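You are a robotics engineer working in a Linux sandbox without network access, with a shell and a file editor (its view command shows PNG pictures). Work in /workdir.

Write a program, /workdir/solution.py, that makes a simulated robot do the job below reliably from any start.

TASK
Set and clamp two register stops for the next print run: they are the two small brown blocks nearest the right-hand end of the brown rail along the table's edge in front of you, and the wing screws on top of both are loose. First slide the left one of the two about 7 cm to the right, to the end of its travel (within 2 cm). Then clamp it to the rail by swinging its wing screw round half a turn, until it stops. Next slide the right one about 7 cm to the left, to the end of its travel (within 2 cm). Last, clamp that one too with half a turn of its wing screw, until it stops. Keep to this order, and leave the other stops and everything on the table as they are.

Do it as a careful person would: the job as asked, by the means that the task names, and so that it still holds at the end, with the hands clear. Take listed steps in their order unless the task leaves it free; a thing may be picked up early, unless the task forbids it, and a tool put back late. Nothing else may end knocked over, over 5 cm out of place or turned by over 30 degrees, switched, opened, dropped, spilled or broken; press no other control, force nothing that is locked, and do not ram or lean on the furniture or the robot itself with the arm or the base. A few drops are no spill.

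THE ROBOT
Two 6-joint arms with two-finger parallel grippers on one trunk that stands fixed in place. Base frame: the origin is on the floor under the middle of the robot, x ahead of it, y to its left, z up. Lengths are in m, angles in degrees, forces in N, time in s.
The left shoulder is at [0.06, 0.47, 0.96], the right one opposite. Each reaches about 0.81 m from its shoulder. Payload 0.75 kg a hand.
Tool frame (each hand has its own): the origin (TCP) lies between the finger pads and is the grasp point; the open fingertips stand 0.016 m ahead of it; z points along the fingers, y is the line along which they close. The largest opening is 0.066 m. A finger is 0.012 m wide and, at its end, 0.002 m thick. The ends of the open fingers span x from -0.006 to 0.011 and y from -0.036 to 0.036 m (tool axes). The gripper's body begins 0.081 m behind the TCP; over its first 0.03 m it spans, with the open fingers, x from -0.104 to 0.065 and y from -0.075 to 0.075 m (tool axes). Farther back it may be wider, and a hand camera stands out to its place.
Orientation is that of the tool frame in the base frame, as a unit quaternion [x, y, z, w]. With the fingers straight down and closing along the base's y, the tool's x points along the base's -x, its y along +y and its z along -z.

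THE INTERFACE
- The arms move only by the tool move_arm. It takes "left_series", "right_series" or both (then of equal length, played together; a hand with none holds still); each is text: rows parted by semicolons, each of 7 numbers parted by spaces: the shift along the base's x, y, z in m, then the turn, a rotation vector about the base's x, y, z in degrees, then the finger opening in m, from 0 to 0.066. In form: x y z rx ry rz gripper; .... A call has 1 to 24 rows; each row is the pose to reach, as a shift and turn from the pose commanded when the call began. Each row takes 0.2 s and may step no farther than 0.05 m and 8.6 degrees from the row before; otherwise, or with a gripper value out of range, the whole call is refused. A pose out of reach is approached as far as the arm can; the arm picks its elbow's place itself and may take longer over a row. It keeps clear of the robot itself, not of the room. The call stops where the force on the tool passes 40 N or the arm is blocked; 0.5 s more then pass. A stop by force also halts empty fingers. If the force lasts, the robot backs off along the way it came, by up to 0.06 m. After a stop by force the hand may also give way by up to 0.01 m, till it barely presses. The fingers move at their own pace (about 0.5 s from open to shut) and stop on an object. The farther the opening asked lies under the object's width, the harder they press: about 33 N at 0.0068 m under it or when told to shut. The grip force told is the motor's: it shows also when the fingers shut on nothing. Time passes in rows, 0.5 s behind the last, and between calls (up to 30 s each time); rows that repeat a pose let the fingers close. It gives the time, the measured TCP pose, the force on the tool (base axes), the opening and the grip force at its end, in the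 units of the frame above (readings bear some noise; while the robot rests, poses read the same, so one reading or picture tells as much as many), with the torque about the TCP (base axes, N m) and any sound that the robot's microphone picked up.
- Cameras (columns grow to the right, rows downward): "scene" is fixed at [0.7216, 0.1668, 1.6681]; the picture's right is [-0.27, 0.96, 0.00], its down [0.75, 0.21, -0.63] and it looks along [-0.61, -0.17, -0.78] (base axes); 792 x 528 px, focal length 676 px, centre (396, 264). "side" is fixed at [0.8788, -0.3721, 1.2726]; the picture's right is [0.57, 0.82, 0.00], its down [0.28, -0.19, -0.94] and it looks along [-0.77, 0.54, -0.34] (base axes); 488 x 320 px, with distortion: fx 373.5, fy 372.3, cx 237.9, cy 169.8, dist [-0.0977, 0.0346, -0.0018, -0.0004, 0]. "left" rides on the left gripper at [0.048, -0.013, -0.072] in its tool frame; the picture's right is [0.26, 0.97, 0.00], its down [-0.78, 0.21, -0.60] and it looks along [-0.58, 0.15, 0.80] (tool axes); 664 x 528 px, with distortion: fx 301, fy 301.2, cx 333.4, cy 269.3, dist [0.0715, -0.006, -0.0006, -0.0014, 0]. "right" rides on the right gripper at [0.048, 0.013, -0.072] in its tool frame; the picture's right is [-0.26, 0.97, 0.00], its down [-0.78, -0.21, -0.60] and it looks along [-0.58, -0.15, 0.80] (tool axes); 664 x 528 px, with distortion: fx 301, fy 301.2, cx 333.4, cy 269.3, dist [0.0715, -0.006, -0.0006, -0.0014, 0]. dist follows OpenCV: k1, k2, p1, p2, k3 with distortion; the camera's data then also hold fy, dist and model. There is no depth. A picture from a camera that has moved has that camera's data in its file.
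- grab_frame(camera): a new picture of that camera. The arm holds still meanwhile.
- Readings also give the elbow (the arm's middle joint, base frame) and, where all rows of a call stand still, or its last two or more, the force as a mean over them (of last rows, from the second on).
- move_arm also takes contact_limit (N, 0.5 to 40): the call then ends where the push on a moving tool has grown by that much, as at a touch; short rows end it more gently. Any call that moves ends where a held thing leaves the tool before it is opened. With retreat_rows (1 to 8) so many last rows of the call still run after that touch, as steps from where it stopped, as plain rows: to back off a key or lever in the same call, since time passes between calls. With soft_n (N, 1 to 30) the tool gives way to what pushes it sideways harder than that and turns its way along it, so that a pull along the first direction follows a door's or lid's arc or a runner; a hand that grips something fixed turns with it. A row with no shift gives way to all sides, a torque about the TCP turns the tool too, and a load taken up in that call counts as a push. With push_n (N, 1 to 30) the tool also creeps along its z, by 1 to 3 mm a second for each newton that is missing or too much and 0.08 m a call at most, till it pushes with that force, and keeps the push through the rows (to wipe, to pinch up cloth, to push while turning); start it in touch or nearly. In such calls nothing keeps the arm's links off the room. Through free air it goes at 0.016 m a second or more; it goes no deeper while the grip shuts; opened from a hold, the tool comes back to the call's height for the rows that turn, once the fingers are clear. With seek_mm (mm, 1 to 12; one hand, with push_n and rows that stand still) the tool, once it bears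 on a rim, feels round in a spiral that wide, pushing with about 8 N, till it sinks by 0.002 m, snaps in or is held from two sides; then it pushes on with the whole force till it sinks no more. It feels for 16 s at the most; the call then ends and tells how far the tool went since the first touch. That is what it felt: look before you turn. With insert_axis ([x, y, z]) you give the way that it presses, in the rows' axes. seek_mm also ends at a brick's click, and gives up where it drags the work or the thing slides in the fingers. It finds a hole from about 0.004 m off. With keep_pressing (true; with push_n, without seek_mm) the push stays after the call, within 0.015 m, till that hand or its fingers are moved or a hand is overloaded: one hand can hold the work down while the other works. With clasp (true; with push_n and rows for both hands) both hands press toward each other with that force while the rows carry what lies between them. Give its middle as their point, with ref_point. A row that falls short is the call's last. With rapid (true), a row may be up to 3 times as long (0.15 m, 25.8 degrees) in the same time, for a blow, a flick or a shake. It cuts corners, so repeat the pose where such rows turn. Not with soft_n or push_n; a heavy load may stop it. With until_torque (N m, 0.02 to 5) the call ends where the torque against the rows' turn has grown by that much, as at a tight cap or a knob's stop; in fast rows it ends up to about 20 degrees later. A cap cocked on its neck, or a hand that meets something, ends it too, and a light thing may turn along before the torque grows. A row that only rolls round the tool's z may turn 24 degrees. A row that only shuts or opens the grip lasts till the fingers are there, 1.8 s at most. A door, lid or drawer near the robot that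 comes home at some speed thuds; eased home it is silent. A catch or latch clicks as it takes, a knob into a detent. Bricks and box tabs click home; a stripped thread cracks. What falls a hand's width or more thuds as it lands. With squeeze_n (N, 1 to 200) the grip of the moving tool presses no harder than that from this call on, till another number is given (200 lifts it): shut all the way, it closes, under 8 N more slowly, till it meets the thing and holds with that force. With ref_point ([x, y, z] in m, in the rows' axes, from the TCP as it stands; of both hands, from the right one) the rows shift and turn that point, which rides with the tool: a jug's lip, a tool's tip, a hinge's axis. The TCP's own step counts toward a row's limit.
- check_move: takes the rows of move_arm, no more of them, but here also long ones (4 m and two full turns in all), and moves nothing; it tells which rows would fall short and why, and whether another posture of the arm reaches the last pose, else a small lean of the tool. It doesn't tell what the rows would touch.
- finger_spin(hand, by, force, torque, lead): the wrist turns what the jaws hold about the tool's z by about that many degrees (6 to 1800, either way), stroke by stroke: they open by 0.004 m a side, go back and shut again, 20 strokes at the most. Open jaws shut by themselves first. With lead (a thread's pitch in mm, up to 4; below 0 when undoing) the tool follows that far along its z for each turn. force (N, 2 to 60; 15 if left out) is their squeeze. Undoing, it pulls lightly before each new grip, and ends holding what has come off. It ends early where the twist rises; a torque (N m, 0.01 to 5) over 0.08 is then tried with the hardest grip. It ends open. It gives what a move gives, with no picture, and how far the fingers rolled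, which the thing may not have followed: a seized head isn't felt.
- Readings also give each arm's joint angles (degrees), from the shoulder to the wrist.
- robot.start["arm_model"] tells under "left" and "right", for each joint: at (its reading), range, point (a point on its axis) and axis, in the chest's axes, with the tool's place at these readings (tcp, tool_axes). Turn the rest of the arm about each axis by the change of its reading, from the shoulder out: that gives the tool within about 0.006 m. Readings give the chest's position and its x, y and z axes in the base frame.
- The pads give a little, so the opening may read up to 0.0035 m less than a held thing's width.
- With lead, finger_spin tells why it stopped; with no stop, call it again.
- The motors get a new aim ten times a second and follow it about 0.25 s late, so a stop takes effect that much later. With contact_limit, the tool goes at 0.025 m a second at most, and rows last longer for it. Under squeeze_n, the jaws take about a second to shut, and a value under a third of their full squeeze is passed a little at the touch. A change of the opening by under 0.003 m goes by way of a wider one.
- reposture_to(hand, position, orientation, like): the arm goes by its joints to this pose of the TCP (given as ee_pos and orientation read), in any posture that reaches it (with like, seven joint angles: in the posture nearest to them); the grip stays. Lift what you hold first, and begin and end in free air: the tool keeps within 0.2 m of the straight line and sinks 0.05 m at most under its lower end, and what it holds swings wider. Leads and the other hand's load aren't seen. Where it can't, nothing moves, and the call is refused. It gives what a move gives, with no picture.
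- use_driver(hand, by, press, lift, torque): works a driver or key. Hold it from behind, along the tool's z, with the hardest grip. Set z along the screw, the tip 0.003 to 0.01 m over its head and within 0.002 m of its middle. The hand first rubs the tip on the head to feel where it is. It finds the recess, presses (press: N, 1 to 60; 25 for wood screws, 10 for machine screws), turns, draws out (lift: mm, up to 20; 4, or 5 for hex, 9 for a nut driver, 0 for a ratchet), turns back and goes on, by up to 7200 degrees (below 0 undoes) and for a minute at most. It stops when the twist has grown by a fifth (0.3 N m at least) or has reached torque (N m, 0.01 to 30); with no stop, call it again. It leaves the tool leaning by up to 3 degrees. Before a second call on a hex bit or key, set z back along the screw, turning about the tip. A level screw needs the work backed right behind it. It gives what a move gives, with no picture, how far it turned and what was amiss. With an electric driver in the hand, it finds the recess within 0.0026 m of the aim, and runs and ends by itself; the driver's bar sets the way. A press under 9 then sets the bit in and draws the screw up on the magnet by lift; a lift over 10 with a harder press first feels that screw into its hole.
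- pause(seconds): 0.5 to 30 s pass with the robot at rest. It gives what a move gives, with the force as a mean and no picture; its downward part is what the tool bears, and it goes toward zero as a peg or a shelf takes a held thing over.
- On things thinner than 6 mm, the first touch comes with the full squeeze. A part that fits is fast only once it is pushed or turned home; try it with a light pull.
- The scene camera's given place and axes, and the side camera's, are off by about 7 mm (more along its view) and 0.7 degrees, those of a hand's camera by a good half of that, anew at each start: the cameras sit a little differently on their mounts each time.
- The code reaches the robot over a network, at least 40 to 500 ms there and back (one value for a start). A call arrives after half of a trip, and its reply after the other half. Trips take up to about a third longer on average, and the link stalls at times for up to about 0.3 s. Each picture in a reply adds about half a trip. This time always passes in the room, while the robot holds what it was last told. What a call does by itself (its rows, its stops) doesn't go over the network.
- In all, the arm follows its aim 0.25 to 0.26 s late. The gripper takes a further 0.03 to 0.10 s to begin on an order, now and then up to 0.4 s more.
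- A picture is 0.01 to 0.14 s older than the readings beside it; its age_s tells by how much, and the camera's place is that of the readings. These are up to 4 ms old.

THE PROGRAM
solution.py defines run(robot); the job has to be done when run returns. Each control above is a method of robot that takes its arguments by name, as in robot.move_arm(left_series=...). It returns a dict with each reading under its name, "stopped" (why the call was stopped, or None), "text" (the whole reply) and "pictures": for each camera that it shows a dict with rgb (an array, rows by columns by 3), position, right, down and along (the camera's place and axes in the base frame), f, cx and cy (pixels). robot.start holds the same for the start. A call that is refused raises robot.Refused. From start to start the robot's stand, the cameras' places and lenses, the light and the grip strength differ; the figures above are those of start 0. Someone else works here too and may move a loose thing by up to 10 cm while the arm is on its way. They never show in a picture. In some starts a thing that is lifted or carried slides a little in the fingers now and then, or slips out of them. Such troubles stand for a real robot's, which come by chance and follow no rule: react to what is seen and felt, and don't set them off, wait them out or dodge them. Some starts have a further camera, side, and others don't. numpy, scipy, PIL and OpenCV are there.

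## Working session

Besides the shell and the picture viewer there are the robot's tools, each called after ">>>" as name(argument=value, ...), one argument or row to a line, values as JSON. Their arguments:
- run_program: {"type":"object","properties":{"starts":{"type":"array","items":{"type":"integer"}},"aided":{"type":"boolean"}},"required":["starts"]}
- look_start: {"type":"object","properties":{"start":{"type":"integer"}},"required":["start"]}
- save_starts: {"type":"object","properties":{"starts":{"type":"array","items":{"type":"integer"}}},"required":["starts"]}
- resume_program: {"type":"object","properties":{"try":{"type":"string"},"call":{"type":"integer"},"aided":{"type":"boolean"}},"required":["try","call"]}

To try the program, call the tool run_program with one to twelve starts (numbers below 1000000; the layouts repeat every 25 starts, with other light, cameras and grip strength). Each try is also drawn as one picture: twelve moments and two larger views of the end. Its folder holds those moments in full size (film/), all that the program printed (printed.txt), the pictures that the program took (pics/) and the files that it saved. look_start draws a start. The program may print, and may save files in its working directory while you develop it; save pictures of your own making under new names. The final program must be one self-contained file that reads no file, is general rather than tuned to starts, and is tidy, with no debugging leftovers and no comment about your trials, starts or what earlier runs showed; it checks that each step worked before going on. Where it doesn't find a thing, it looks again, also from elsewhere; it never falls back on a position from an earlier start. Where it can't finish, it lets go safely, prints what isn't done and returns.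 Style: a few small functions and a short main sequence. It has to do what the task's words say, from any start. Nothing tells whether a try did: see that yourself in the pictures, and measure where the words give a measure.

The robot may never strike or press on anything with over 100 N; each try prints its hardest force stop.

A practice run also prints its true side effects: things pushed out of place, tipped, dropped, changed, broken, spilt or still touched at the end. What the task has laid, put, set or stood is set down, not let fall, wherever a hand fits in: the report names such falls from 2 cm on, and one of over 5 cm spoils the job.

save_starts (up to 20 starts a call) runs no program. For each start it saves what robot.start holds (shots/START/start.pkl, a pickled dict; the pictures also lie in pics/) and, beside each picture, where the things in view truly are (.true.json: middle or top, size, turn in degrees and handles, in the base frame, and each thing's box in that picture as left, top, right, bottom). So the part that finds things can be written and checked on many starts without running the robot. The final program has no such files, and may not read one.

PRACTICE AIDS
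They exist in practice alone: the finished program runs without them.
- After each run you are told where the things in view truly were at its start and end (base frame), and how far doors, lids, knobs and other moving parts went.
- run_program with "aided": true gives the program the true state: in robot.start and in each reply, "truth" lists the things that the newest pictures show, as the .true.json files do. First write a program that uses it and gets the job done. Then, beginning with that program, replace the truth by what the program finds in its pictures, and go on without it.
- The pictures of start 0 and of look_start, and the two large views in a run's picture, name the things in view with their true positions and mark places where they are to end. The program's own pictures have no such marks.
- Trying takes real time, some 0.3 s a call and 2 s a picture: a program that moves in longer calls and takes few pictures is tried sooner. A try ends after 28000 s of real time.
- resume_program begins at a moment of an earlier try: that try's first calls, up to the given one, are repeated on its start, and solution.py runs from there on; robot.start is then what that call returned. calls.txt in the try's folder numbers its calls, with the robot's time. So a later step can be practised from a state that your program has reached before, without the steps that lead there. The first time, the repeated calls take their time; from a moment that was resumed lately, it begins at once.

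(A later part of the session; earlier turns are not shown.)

View /workdir/close_left.png

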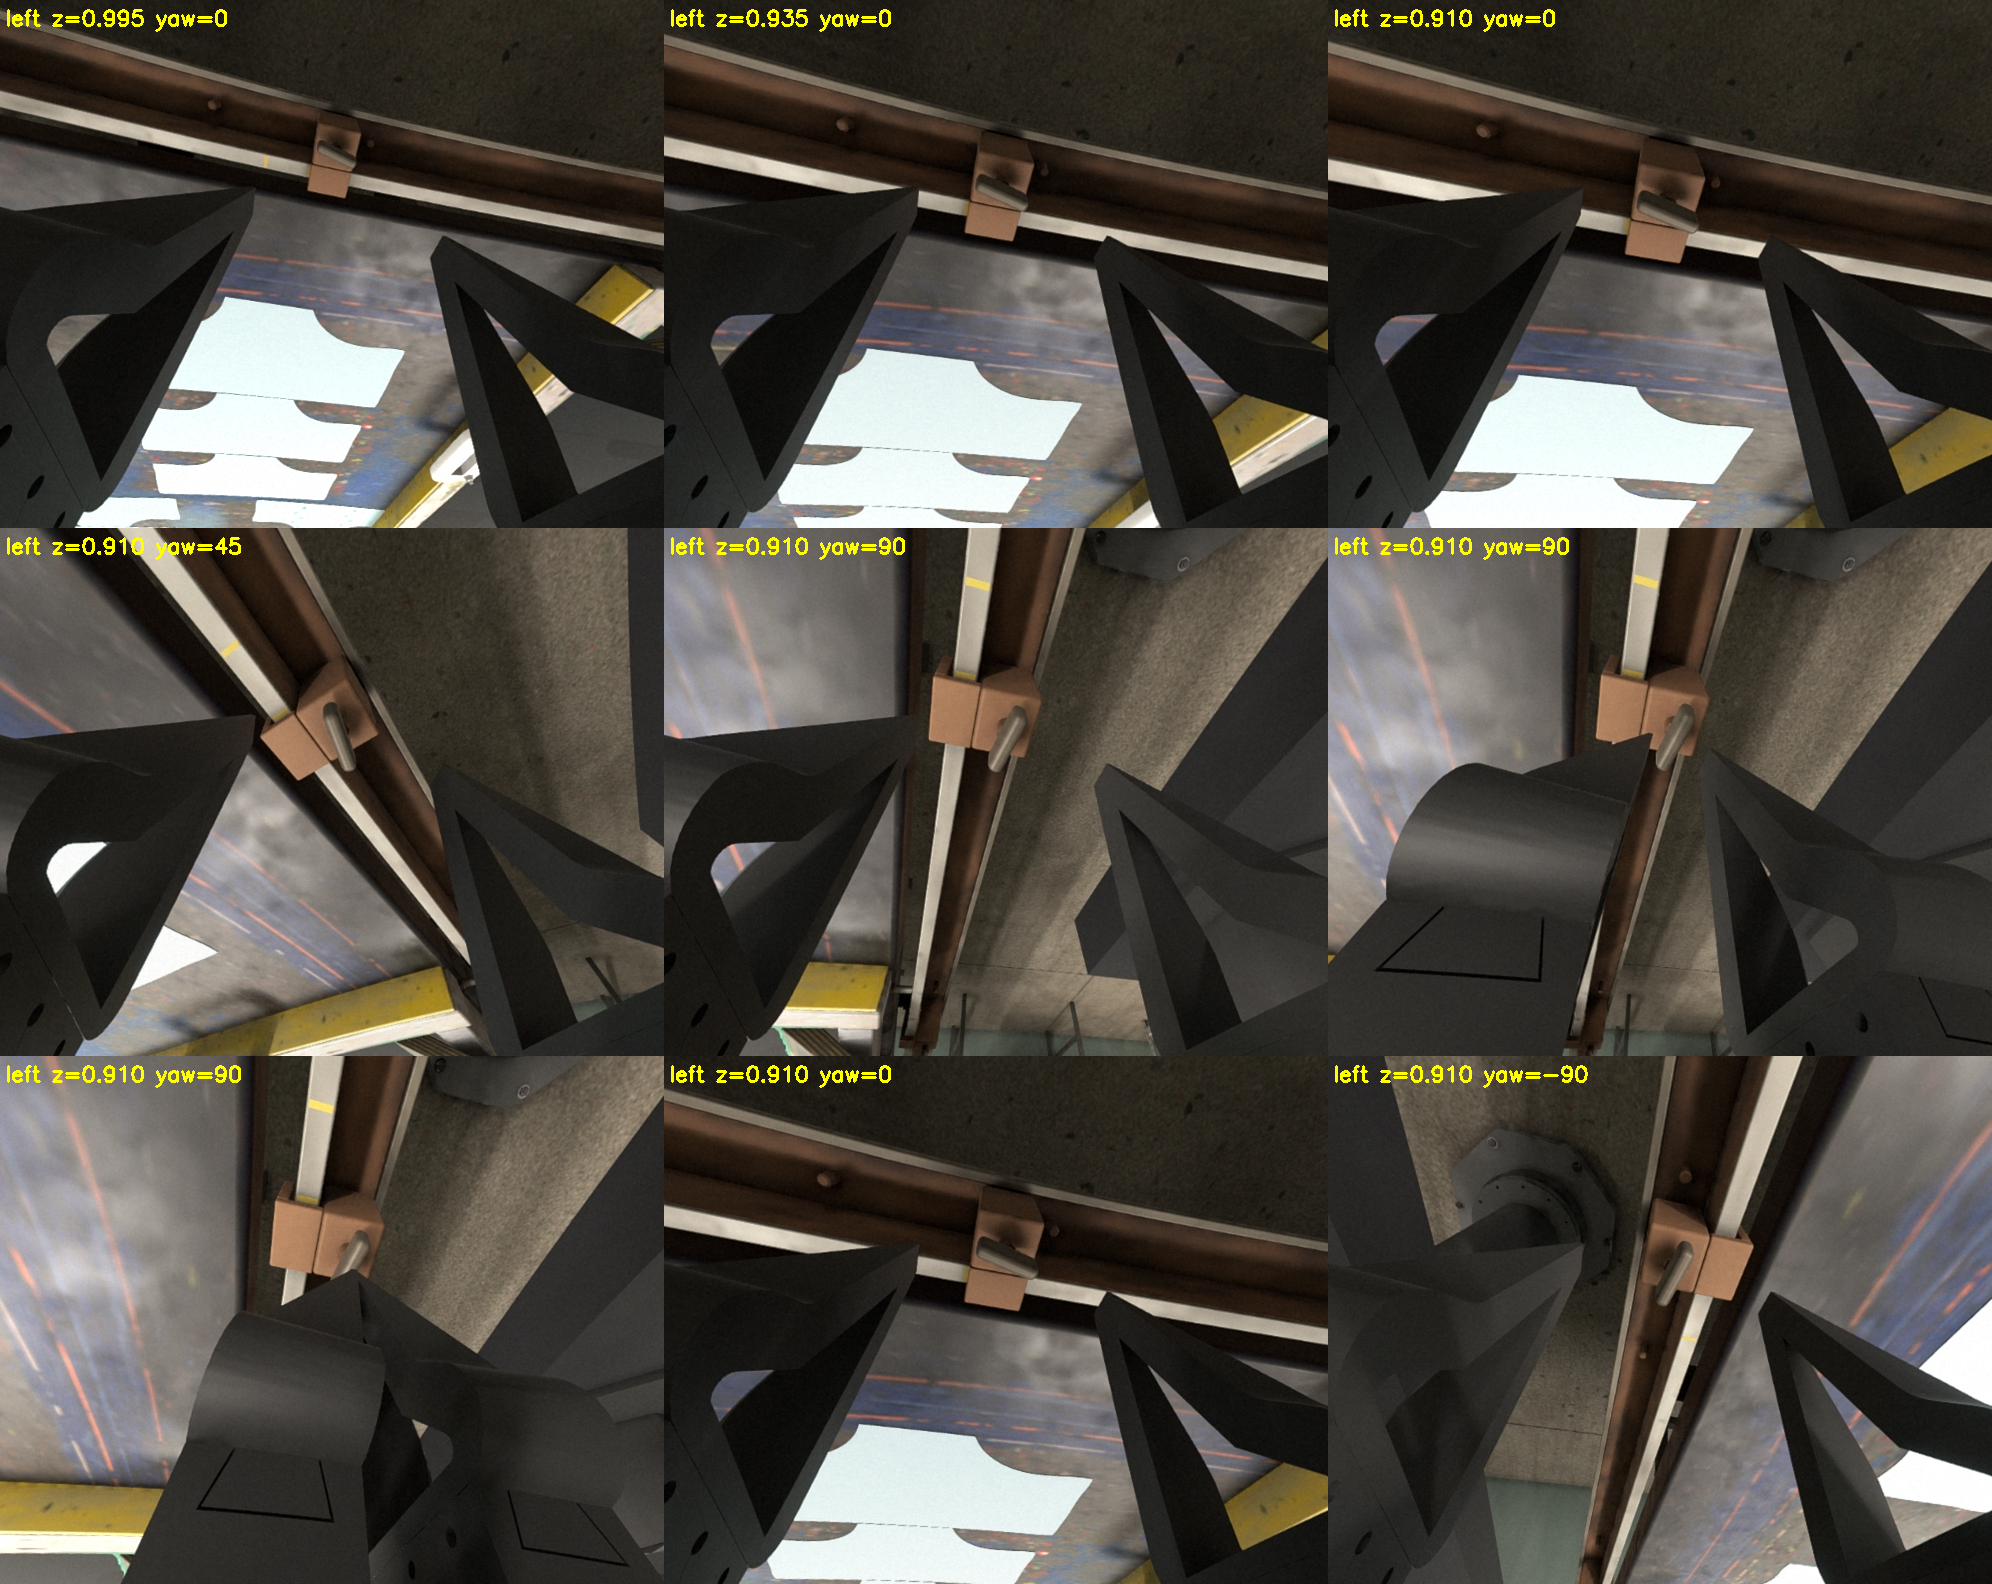

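View /workdir/close_right.png

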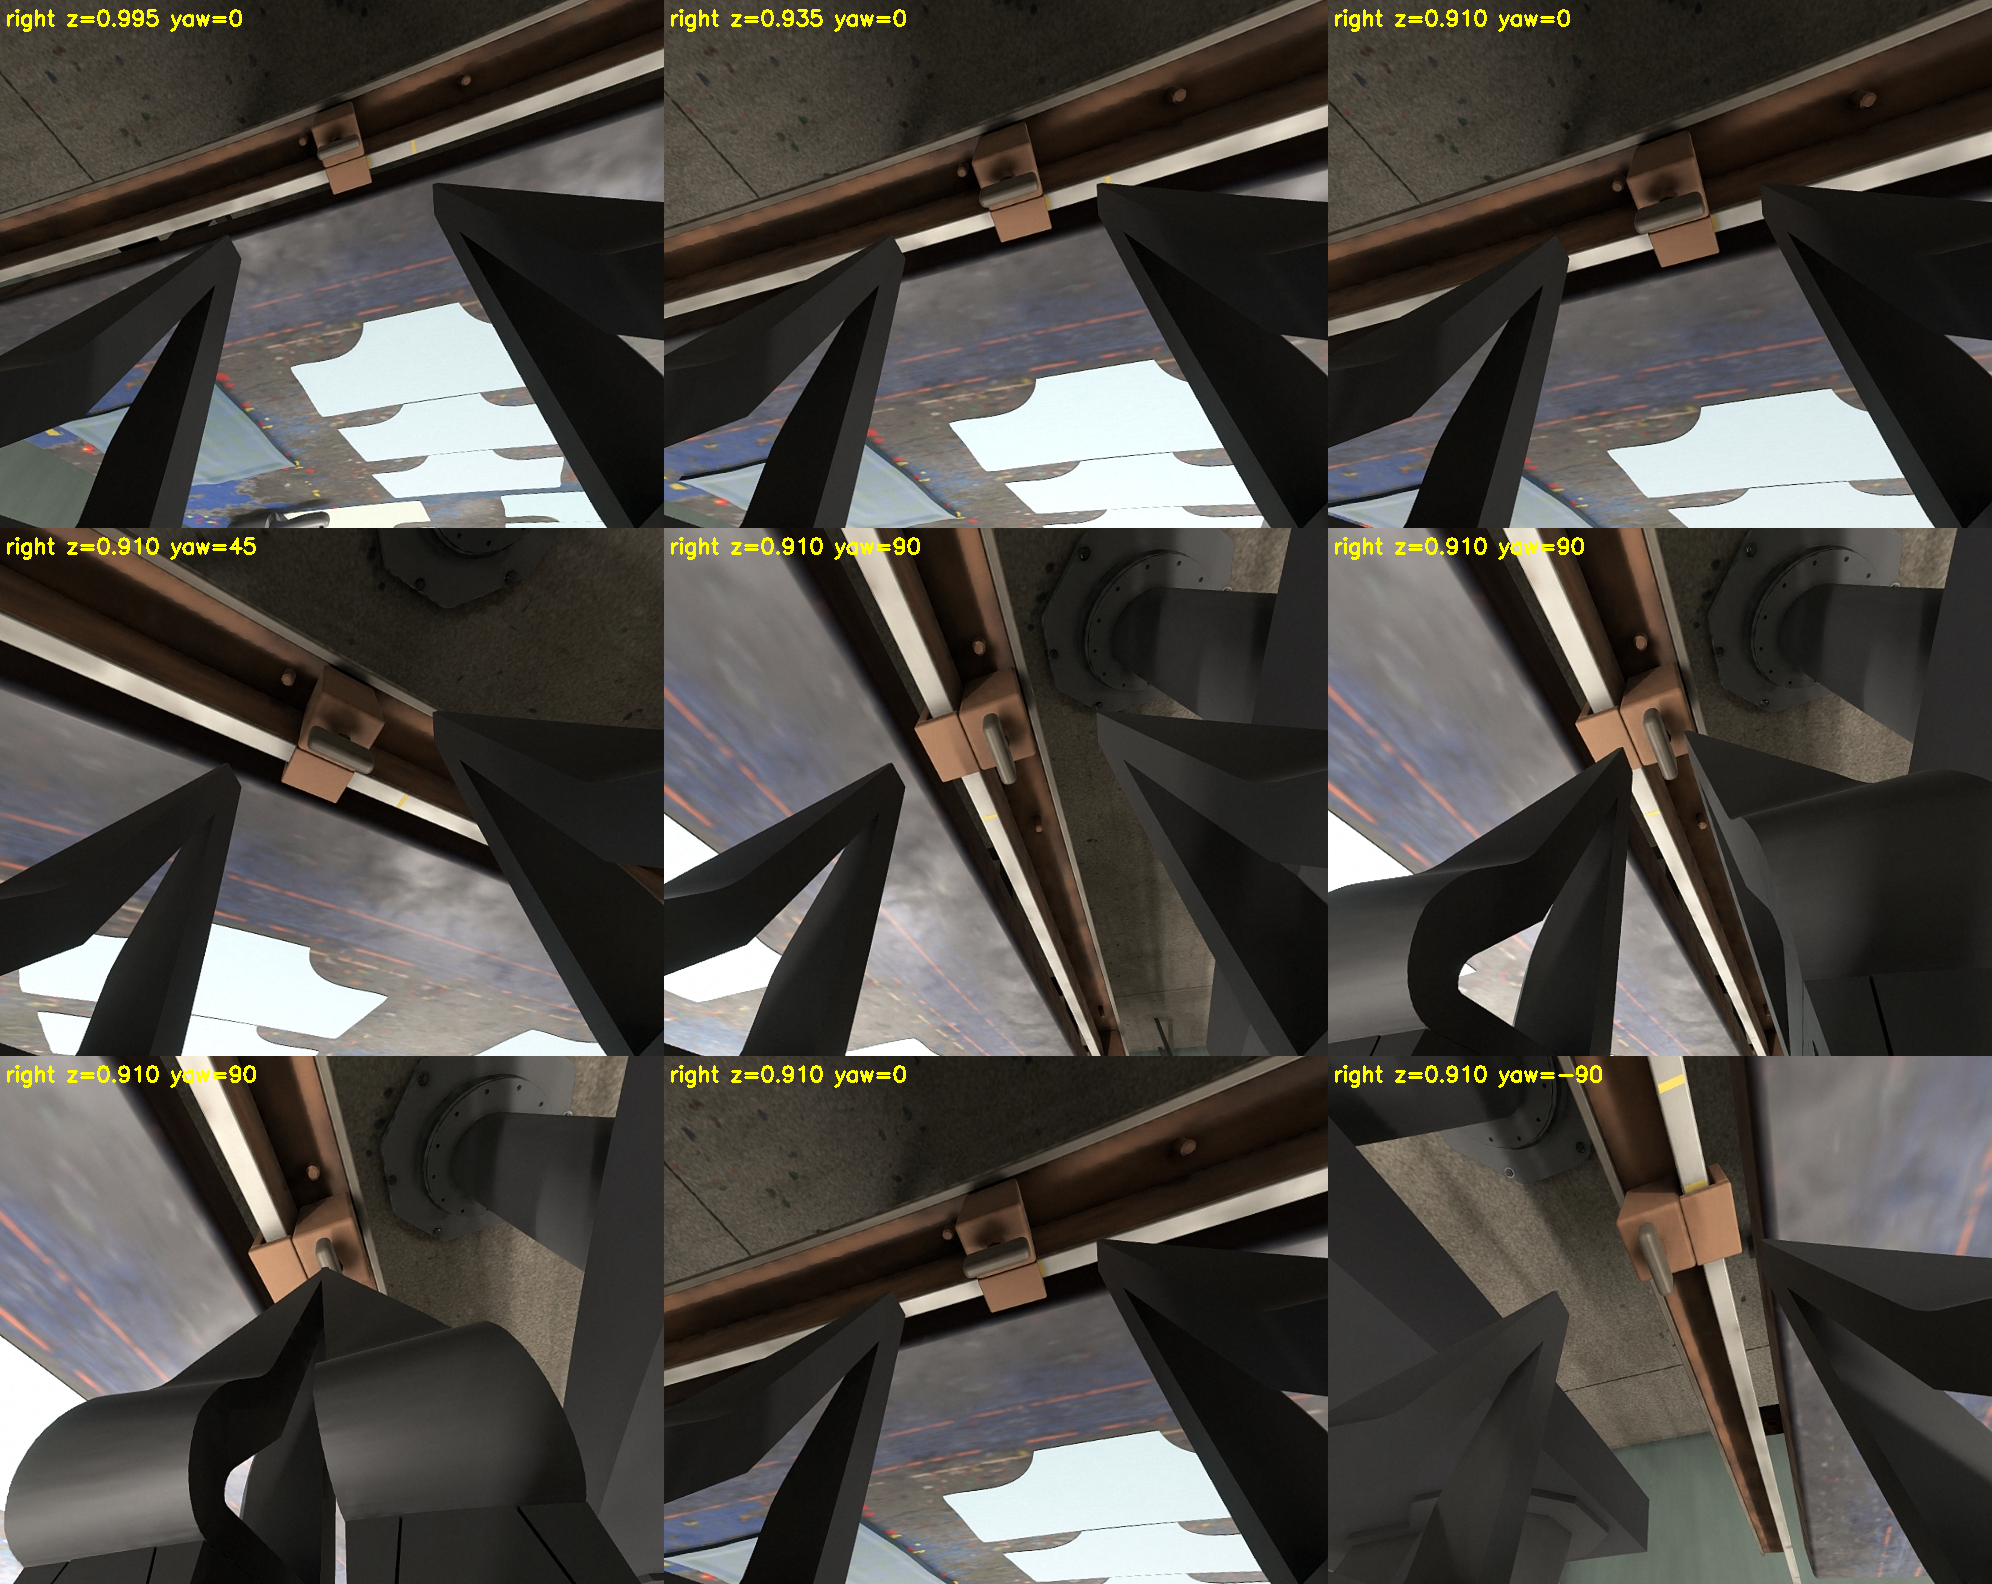

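```bash
cd /workdir; cat > t6.py <<'E'
import pickle,numpy as np,cv2
L=pickle.load(open('runs/003_start0/log.pkl','rb'))
ims=[]
for k in [2,3,4,8,12,13,14,18]:
    h,p,yaw,st,r=L[k]
    im=r['pictures'][h]['rgb'][:,:,::-1]
    c=cv2.resize(im[110:270,250:410],None,fx=3,fy=3,interpolation=cv2.INTER_CUBIC)
    c=(255*(c/255.)**0.7).astype(np.uint8)
    cv2.putText(c,f'{k} {h} yaw={yaw}',(5,25),0,0.7,(0,255,255),2)
    ims.append(c)
cv2.imwrite('zoom.png',np.vstack([np.hstack(ims[:4]),np.hstack(ims[4:])]))
print(L[2][4]['truth'][:2])
E
python3 t6.py
```

```text
[{'name': 'third near register stop', 'centre': [0.343, 0.32, 0.843], 'handles': [[0.338, 0.319, 0.854]], 'moves': 'slides', 'axis': [0.0, -1.0, 0.0], 'now': -0.03, 'shut_open': [-0.04, 0.04]}, {'name': 'third near wing screw', 'centre': [0.338, 0.32, 0.875], 'handles': [[0.338, 0.32, 0.877]], 'moves': 'turns', 'axis': [0.0, 0.0, 1.0], 'pivot': [0.338, 0.32, 0.85], 'now': 180.0, 'shut_open': [0.0, 180.0]}]
```

View /workdir/zoom.png

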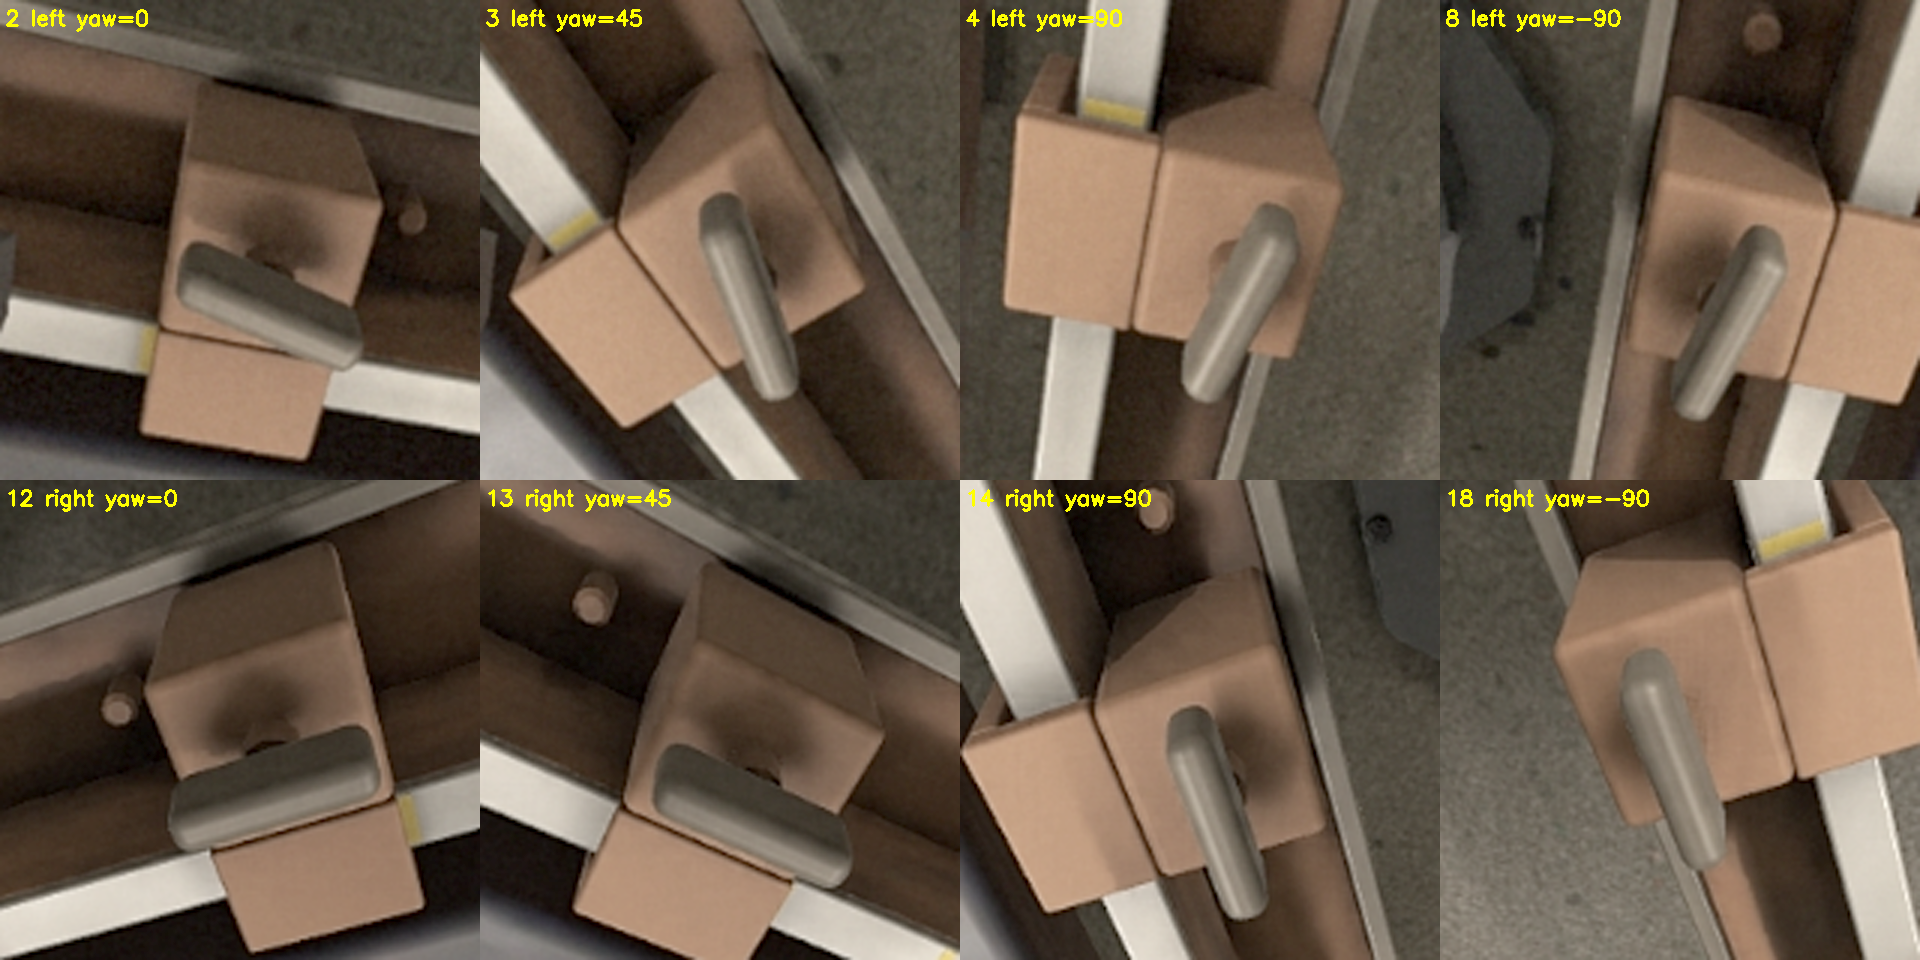

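```bash
cd /workdir; cat > t7.py <<'E'
import pickle,numpy as np,cv2
from scipy.spatial.transform import Rotation as R
from scipy.optimize import least_squares
np.set_printoptions(precision=4,suppress=True,linewidth=200)
L=pickle.load(open('runs/003_start0/log.pkl','rb'))
obs={2:dict(A=(182,165),B=(382,203),D=(159,329),F=(141,434),E=(309,462),a=(199,84),b=(346,112)),
3:dict(A=(290,125),B=(385,287),D=(138,226),C=(245,372),F=(30,295),E=(144,429),a=(272,52)),
4:dict(A=(382,183),B=(332,358),D=(202,138),C=(172,330),F=(60,110),E=(43,303),a=(352,100)),
8:dict(B=(220,170),b=(232,97),A=(190,350),C=(398,205),D=(350,380),F=(461,404)),
12:dict(A=(145,210),B=(358,135),C=(396,318),E=(424,427),F=(251,472),a=(178,113),b=(333,61)),
13:dict(A=(222,165),B=(404,253),D=(143,328),F=(92,432),a=(225,83),C=(313,400)),
14:dict(A=(317,161),B=(368,346),D=(133,222),C=(199,397),F=(1,272),E=(86,433),a=(294,86)),
18:dict(B=(115,173),A=(188,346),C=(303,92),D=(357,299),E=(456,47),b=(145,78))}
def proj(p,X,dR=np.zeros(3),dt=np.zeros(3)):
    M=R.from_rotvec(dR).as_matrix()@np.c_[p['right'],p['down'],p['along']]
    Xc=(X-p['position']-dt)@M
    K=np.array([[p['f'],0,p['cx']],[0,p['fy'],p['cy']],[0,0,1]])
    return cv2.projectPoints(Xc,np.zeros(3),np.zeros(3),K,p['dist'])[0][:,0]
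W=0.014
def res(q):
    a,b,c,h,dz=q[:5];out=[]
    P=dict(A=(-a,-W,0),B=(-a,W,0),C=(b,W,0),D=(b,-W,0),E=(c,W,dz),F=(c,-W,dz),a=(-a,-W,-h),b=(-a,W,-h))
    for i,(k,o) in enumerate(obs.items()):
        h_,p,yaw,st,r=L[k];pic=r['pictures'][h_]
        O=np.array([p[0],p[1],0.862])
        uv=proj(pic,np.array([P[n] for n in o])+O,q[5+6*i:8+6*i],q[8+6*i:11+6*i])
        out+=list((uv-((np.array(list(o.values()))+.5)/3-.5+[250,110])).ravel())
    return np.r_[out,(a-b)*1e4]
s=least_squares(res,np.r_[.014,.014,.034,.04,0,np.zeros(48)])
print(s.x[:5],np.sqrt(np.mean(s.fun**2)))
for i,k in enumerate(obs):print(k,np.degrees(s.x[5+6*i:8+6*i]),s.x[8+6*i:11+6*i])
for k in range(20): print(k,[t['box'] for t in L[k][4]['truth'] if 'box' in t and ('stop' in t['name'] or 'screw' in t['name'])])
E
python3 t7.py; cat runs/003_start0/pics/010_left.json
```

```text
[0.0128 0.0128 0.0319 0.0474 0.0008] 0.6309133791843838
2 [ 0.0836  1.0833 -3.4904] [-0.0039 -0.0007  0.0078]
3 [-0.4435  2.438  -2.0182] [ 0.0037 -0.0039  0.0096]
4 [-1.7884 -0.3962 -2.6512] [0.0011 0.0017 0.0082]
8 [ 2.5137  1.411  -3.5556] [-0.0007  0.0006  0.0096]
12 [-0.2857  1.431  -3.1844] [ 0.002  -0.      0.0015]
13 [-0.1318  1.8392 -3.2852] [-0.0003 -0.0011  0.0033]
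14 [-1.9829  1.7759 -3.387 ] [-0.0006  0.001   0.0019]
18 [ 0.5419 -0.1892 -3.7278] [ 0.0026 -0.005   0.0001]
0 []
1 []
2 []
3 []
4 []
5 []
6 []
7 []
8 []
9 []
10 []
11 []
12 []
13 []
14 []
15 []
16 []
17 []
18 []
19 []
{"position": [0.2901, 0.3075, 0.9815], "right": [-0.2532, 0.9674, 0.0022], "down": [0.7755, 0.2017, 0.5982], "along": [0.5782, 0.1532, -0.8013], "f": 301.0, "cx": 333.4, "cy": 269.3, "fy": 301.2, "dist": [0.0715, -0.006, -0.0006, -0.0014, 0], "model": "radial", "age_s": 0.029}
```

```bash
cd /workdir; cat > solution.py <<'E'
import numpy as np, pickle
from scipy.spatial.transform import Rotation as R
np.set_printoptions(precision=4,suppress=True,linewidth=200)
DOWN=R.from_quat([0,1,0,0])
LOG=[]
def series(shift,turn,grip,step=0.03,hold=1):
    shift=np.array(shift,float);turn=np.array(turn,float)
    n=max(1,int(np.ceil(max(np.linalg.norm(shift)/step,np.linalg.norm(turn)/8.0))))
    rows=[np.r_[shift*k/n,turn*k/n,grip] for k in list(range(1,n+1))+[n]*hold]
    return ';'.join(' '.join('%.5f'%v for v in r) for r in rows)
def run(robot):
    st=robot.start
    T={t['name']:t for t in st['truth']}
    for hand,nm,sg in [('left','third',-1),('right','fourth',1)]:
        w=np.array(T[nm+' near wing screw']['centre'])
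        def show(tag):
            tr={t['name']:t for t in st.get('truth',[])}
            print(hand,tag,'t',st['time'],st[hand+'_ee_pos'],((R.from_quat(st[hand+'_orientation'])*DOWN.inv()).as_rotvec(degrees=True)).round(1),'F',st[hand+'_ft_force'],'T',st[hand+'_torque'],'g',st[hand+'_grip_width'],st[hand+'_gripper_force'],st['stopped'],[tr[k]['now'] for k in tr if nm+' near' in k], [l for l in st['text'].split('\n') if 'sound' in l or 'hear' in l])
        def mv(sh,tn,grip,tag='',step=0.03,hold=1,**kw):
            nonlocal st
            st=robot.move_arm(**{hand+'_series':series(sh,tn,grip,step,hold)},**kw)
            show(tag)
        def look(tag):
            r=robot.grab_frame(camera=hand)
            LOG.append((hand,tag,st,r))
            print('   truth',[(t['name'],t['now']) for t in r['truth'] if 'now' in t])
        def go(p,yaw,grip=0.066,n=2):
            for it in range(n):
                sh=np.array(p)-st[hand+'_ee_pos']
                tn=((R.from_euler('z',yaw,degrees=True)*DOWN)*R.from_quat(st[hand+'_orientation']).inv()).as_rotvec(degrees=True)
                mv(sh,tn,grip,'go %s'%p)
        go(w+[0,0,0.06],0)
        go(w+[0,0,0.035],0)
        look('above')
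        go(w+[-0.002,0,-0.005],0)
        look('down')
        mv([0,0,0],[0,0,0],0,'shut',hold=5,squeeze_n=8)
        look('shut')
        for k in range(10):
            mv([0,sg*0.01,0],[0,0,0],0,'slide')
        look('slid')
        mv([0,-sg*0.012,0],[0,0,0],0,'relax')
        mv([0,0,0],[0,0,0],0.066,'open',squeeze_n=200)
        w=w+[0,sg*0.07,0]
        go(w+[0,0,0.035],0)
        look('above2')
        yaw=90-(10 if hand=='left' else -3)
        go(w+[0,0,0.035],yaw,0.03)
        look('above3')
        go(w+[0,0,0.01],yaw,0.03,3)
        look('down2')
        mv([0,0,0],[0,0,0],0,'shut',hold=3)
        look('shut2')
        for k in range(13):
            mv([0,0,0],[0,0,-16],0,'turn')
            if k in(5,10,12): look('turn%d'%k)
        mv([0,0,0],[0,0,15],0,'relax')
        mv([0,0,0],[0,0,0],0.03,'open')
        mv([0,0,0.04],[0,0,0],0.03,'up')
        look('done')
        go(w+[0,0,0.15],0)
    pickle.dump(LOG,open('log.pkl','wb'))
E
```

```text
(no output)
```

>>> run_program(
  starts=[0],
  aided=true,
)

```text
start 0: the program ran to its end; ended at 118 s after 114 calls; force stops 2, the hardest at 40 N; side effects: none; picture: runs/004_start0/film.png
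truly, at the start (base frame, m): third near register stop middle [0.343, 0.32, 0.843], slid to -0.03 (shut -0.04, open 0.04); third near wing screw middle [0.338, 0.32, 0.875], turned to 180.0 degrees (shut 0.0, open 180.0); fourth near register stop middle [0.343, -0.18, 0.843], slid to 0.03 (shut -0.04, open 0.04); fourth near wing screw middle [0.338, -0.18, 0.875], turned to 180.0 degrees (shut 0.0, open 180.0); front panel of the third station middle [0.584, 0.293, 0.85], its own corners [[0.537, 0.444, 0.85], [0.545, 0.145, 0.85], [0.653, 0.146, 0.85], [0.654, 0.443, 0.85]], 100% lying open; front panel of the fourth station middle [0.598, -0.163, 0.85], its own corners [[0.556, -0.019, 0.85], [0.556, -0.308, 0.85], [0.665, -0.308, 0.85], [0.666, -0.019, 0.85]], 100% lying open; middle panel of the third station middle [0.744, 0.289, 0.85], its own corners [[0.702, 0.438, 0.85], [0.699, 0.144, 0.85], [0.81, 0.142, 0.85], [0.816, 0.436, 0.85]], 100% lying open
truly, at the end (base frame, m): third near register stop middle [0.343, 0.253, 0.843], slid to 0.0374 (shut -0.04, open 0.04); third near wing screw middle [0.338, 0.253, 0.875], turned to -0.1 degrees (shut 0.0, open 180.0); fourth near register stop middle [0.343, -0.115, 0.843], slid to -0.0348 (shut -0.04, open 0.04); fourth near wing screw middle [0.338, -0.115, 0.875], turned to -0.1 degrees (shut 0.0, open 180.0); front panel of the third station middle [0.584, 0.293, 0.85], its own corners [[0.537, 0.444, 0.85], [0.545, 0.145, 0.85], [0.653, 0.146, 0.85], [0.654, 0.443, 0.85]], 100% lying open; front panel of the fourth station middle [0.598, -0.163, 0.85], its own corners [[0.556, -0.019, 0.85], [0.556, -0.308, 0.85], [0.665, -0.308, 0.85], [0.666, -0.019, 0.85]], 100% lying open; middle panel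 of the fourth station middle [0.747, -0.153, 0.85], its own corners [[0.707, -0.019, 0.85], [0.703, -0.298, 0.85], [0.806, -0.284, 0.85], [0.815, -0.013, 0.85]], 100% lying open; middle panel of the third station middle [0.744, 0.289, 0.85], its own corners [[0.702, 0.438, 0.85], [0.699, 0.144, 0.85], [0.81, 0.142, 0.85], [0.816, 0.436, 0.85]], 100% lying open
truly, parts that move: third near register stop slides from -40 (shut) to 40 (open) mm: -30 at the start, -31.6 to 40 on the way, 37.4 at the end; third near wing screw turns from 0 (shut) to 180 (open) degrees: 180 at the start, -0.1 to 180 on the way, -0.1 at the end; fourth near register stop slides from -40 (shut) to 40 (open) mm: 30 at the start, -40 to 33.5 on the way, -34.8 at the end; fourth near wing screw turns from 0 (shut) to 180 (open) degrees: 180 at the start, -0.1 to 180 on the way, -0.1 at the end; second near register stop slides from -40 (shut) to 40 (open) mm: 0 at the start, 0 to 0 on the way, 0 at the end
8838] [-1.  -0.2 -3. ] F [-7.5, -12.7, 0.3] T [0.45, -0.23, 0.1] g 0.0075 33.2 None [-0.0337, 85.4] []
   truth [('third near register stop', 0.0374), ('third near wing screw', -0.1), ('fourth near register stop', -0.0337), ('fourth near wing screw', 85.4)]
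right turn t 102.8 [0.34, -0.1128, 0.8838] [ -1.   -0.2 -19. ] F [-3.9, -8.2, 1.2] T [0.31, -0.24, 0.1] g 0.0075 32.5 None [-0.0345, 69.4] []
right turn t 103.9 [0.3395, -0.1134, 0.8836] [ -1.3  -0.3 -34.8] F [-6.8, -12.8, 0.1] T [0.42, -0.23, 0.15] g 0.0075 32.9 None [-0.0348, 53.9] []
right turn t 105.1 [0.3391, -0.1139, 0.8835] [ -1.4  -0.2 -49.9] F [-7.2, -11.3, 0.8] T [0.32, -0.46, 0.31] g 0.0077 32.4 None [-0.0348, 42.6] []
right turn t 106.3 [0.3385, -0.1142, 0.8838] [ -1.7  -0.1 -65.4] F [-9.0, -13.4, -0.5] T [0.4, -0.49, 0.46] g 0.0078 32.8 None [-0.0348, 29.2] []
right turn t 107.5 [0.3378, -0.1144, 0.8836] [ -1.9  -0.2 -81. ] F [-5.5, -8.1, 7.6] T [0.4, -0.41, 0.57] g 0.008 33.5 None [-0.0348, 14.9] []
   truth [('third near register stop', 0.0374), ('third near wing screw', -0.1), ('fourth near register stop', -0.0348), ('fourth near wing screw', 14.9)]
right turn t 108.7 [0.3371, -0.1139, 0.8837] [ -2.1  -0.6 -96.4] F [-4.5, -6.7, 7.1] T [0.24, -0.32, 0.73] g 0.0083 32.7 None [-0.0348, 2.3] []
right turn t 109.9 [0.3361, -0.1128, 0.884] [  -1.9   -0.8 -110.5] F [-5.6, -8.5, 2.0] T [-0.29, 0.27, 1.12] g 0.0121 32.5 None [-0.0348, -0.1] []
   truth [('third near register stop', 0.0374), ('third near wing screw', -0.1), ('fourth near register stop', -0.0348), ('fourth near wing screw', -0.1)]
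right relax t 111.1 [0.3368, -0.1124, 0.8836] [ -1.7  -0.5 -99.5] F [-7.9, -8.2, 3.1] T [-0.08, -0.45, 0.23] g 0.0088 33.3 None [-0.0348, -0.1] []
right open t 112.3 [0.3364, -0.1117, 0.8835] [  -1.7   -0.1 -100.1] F [-8.0, -8.0, 1.7] T [-0.2, 0.04, 0.05] g 0.0298 0.1 None [-0.0348, -0.1] []
right up t 113.5 [0.3365, -0.112, 0.9068] [  -3.8   -0.5 -100.2] F [-0.6, 0.0, -7.9] T [0.28, -0.24, 0.02] g 0.0298 0.0 None [-0.0348, -0.1] []
   truth [('third near register stop', 0.0374), ('third near wing screw', -0.1), ('fourth near register stop', -0.0348), ('fourth near wing screw', -0.1)]
right go [ 0.338 -0.11   1.025] t 116.9 [0.3417, -0.1062, 1.0305] [-0.2  3.7 -0.2] F [-3.6, -4.4, -7.4] T [0.18, -0.32, -0.08] g 0.0658 0.0 None [-0.0348, -0.1] []
right go [ 0.338 -0.11   1.025] t 117.9 [0.3396, -0.1092, 1.0234] [-0.2  0.6  0.3] F [12.8, 16.4, 4.7] T [-0.19, 0.29, 0.05] g 0.0658 0.1 None [-0.0348, -0.1] []
```

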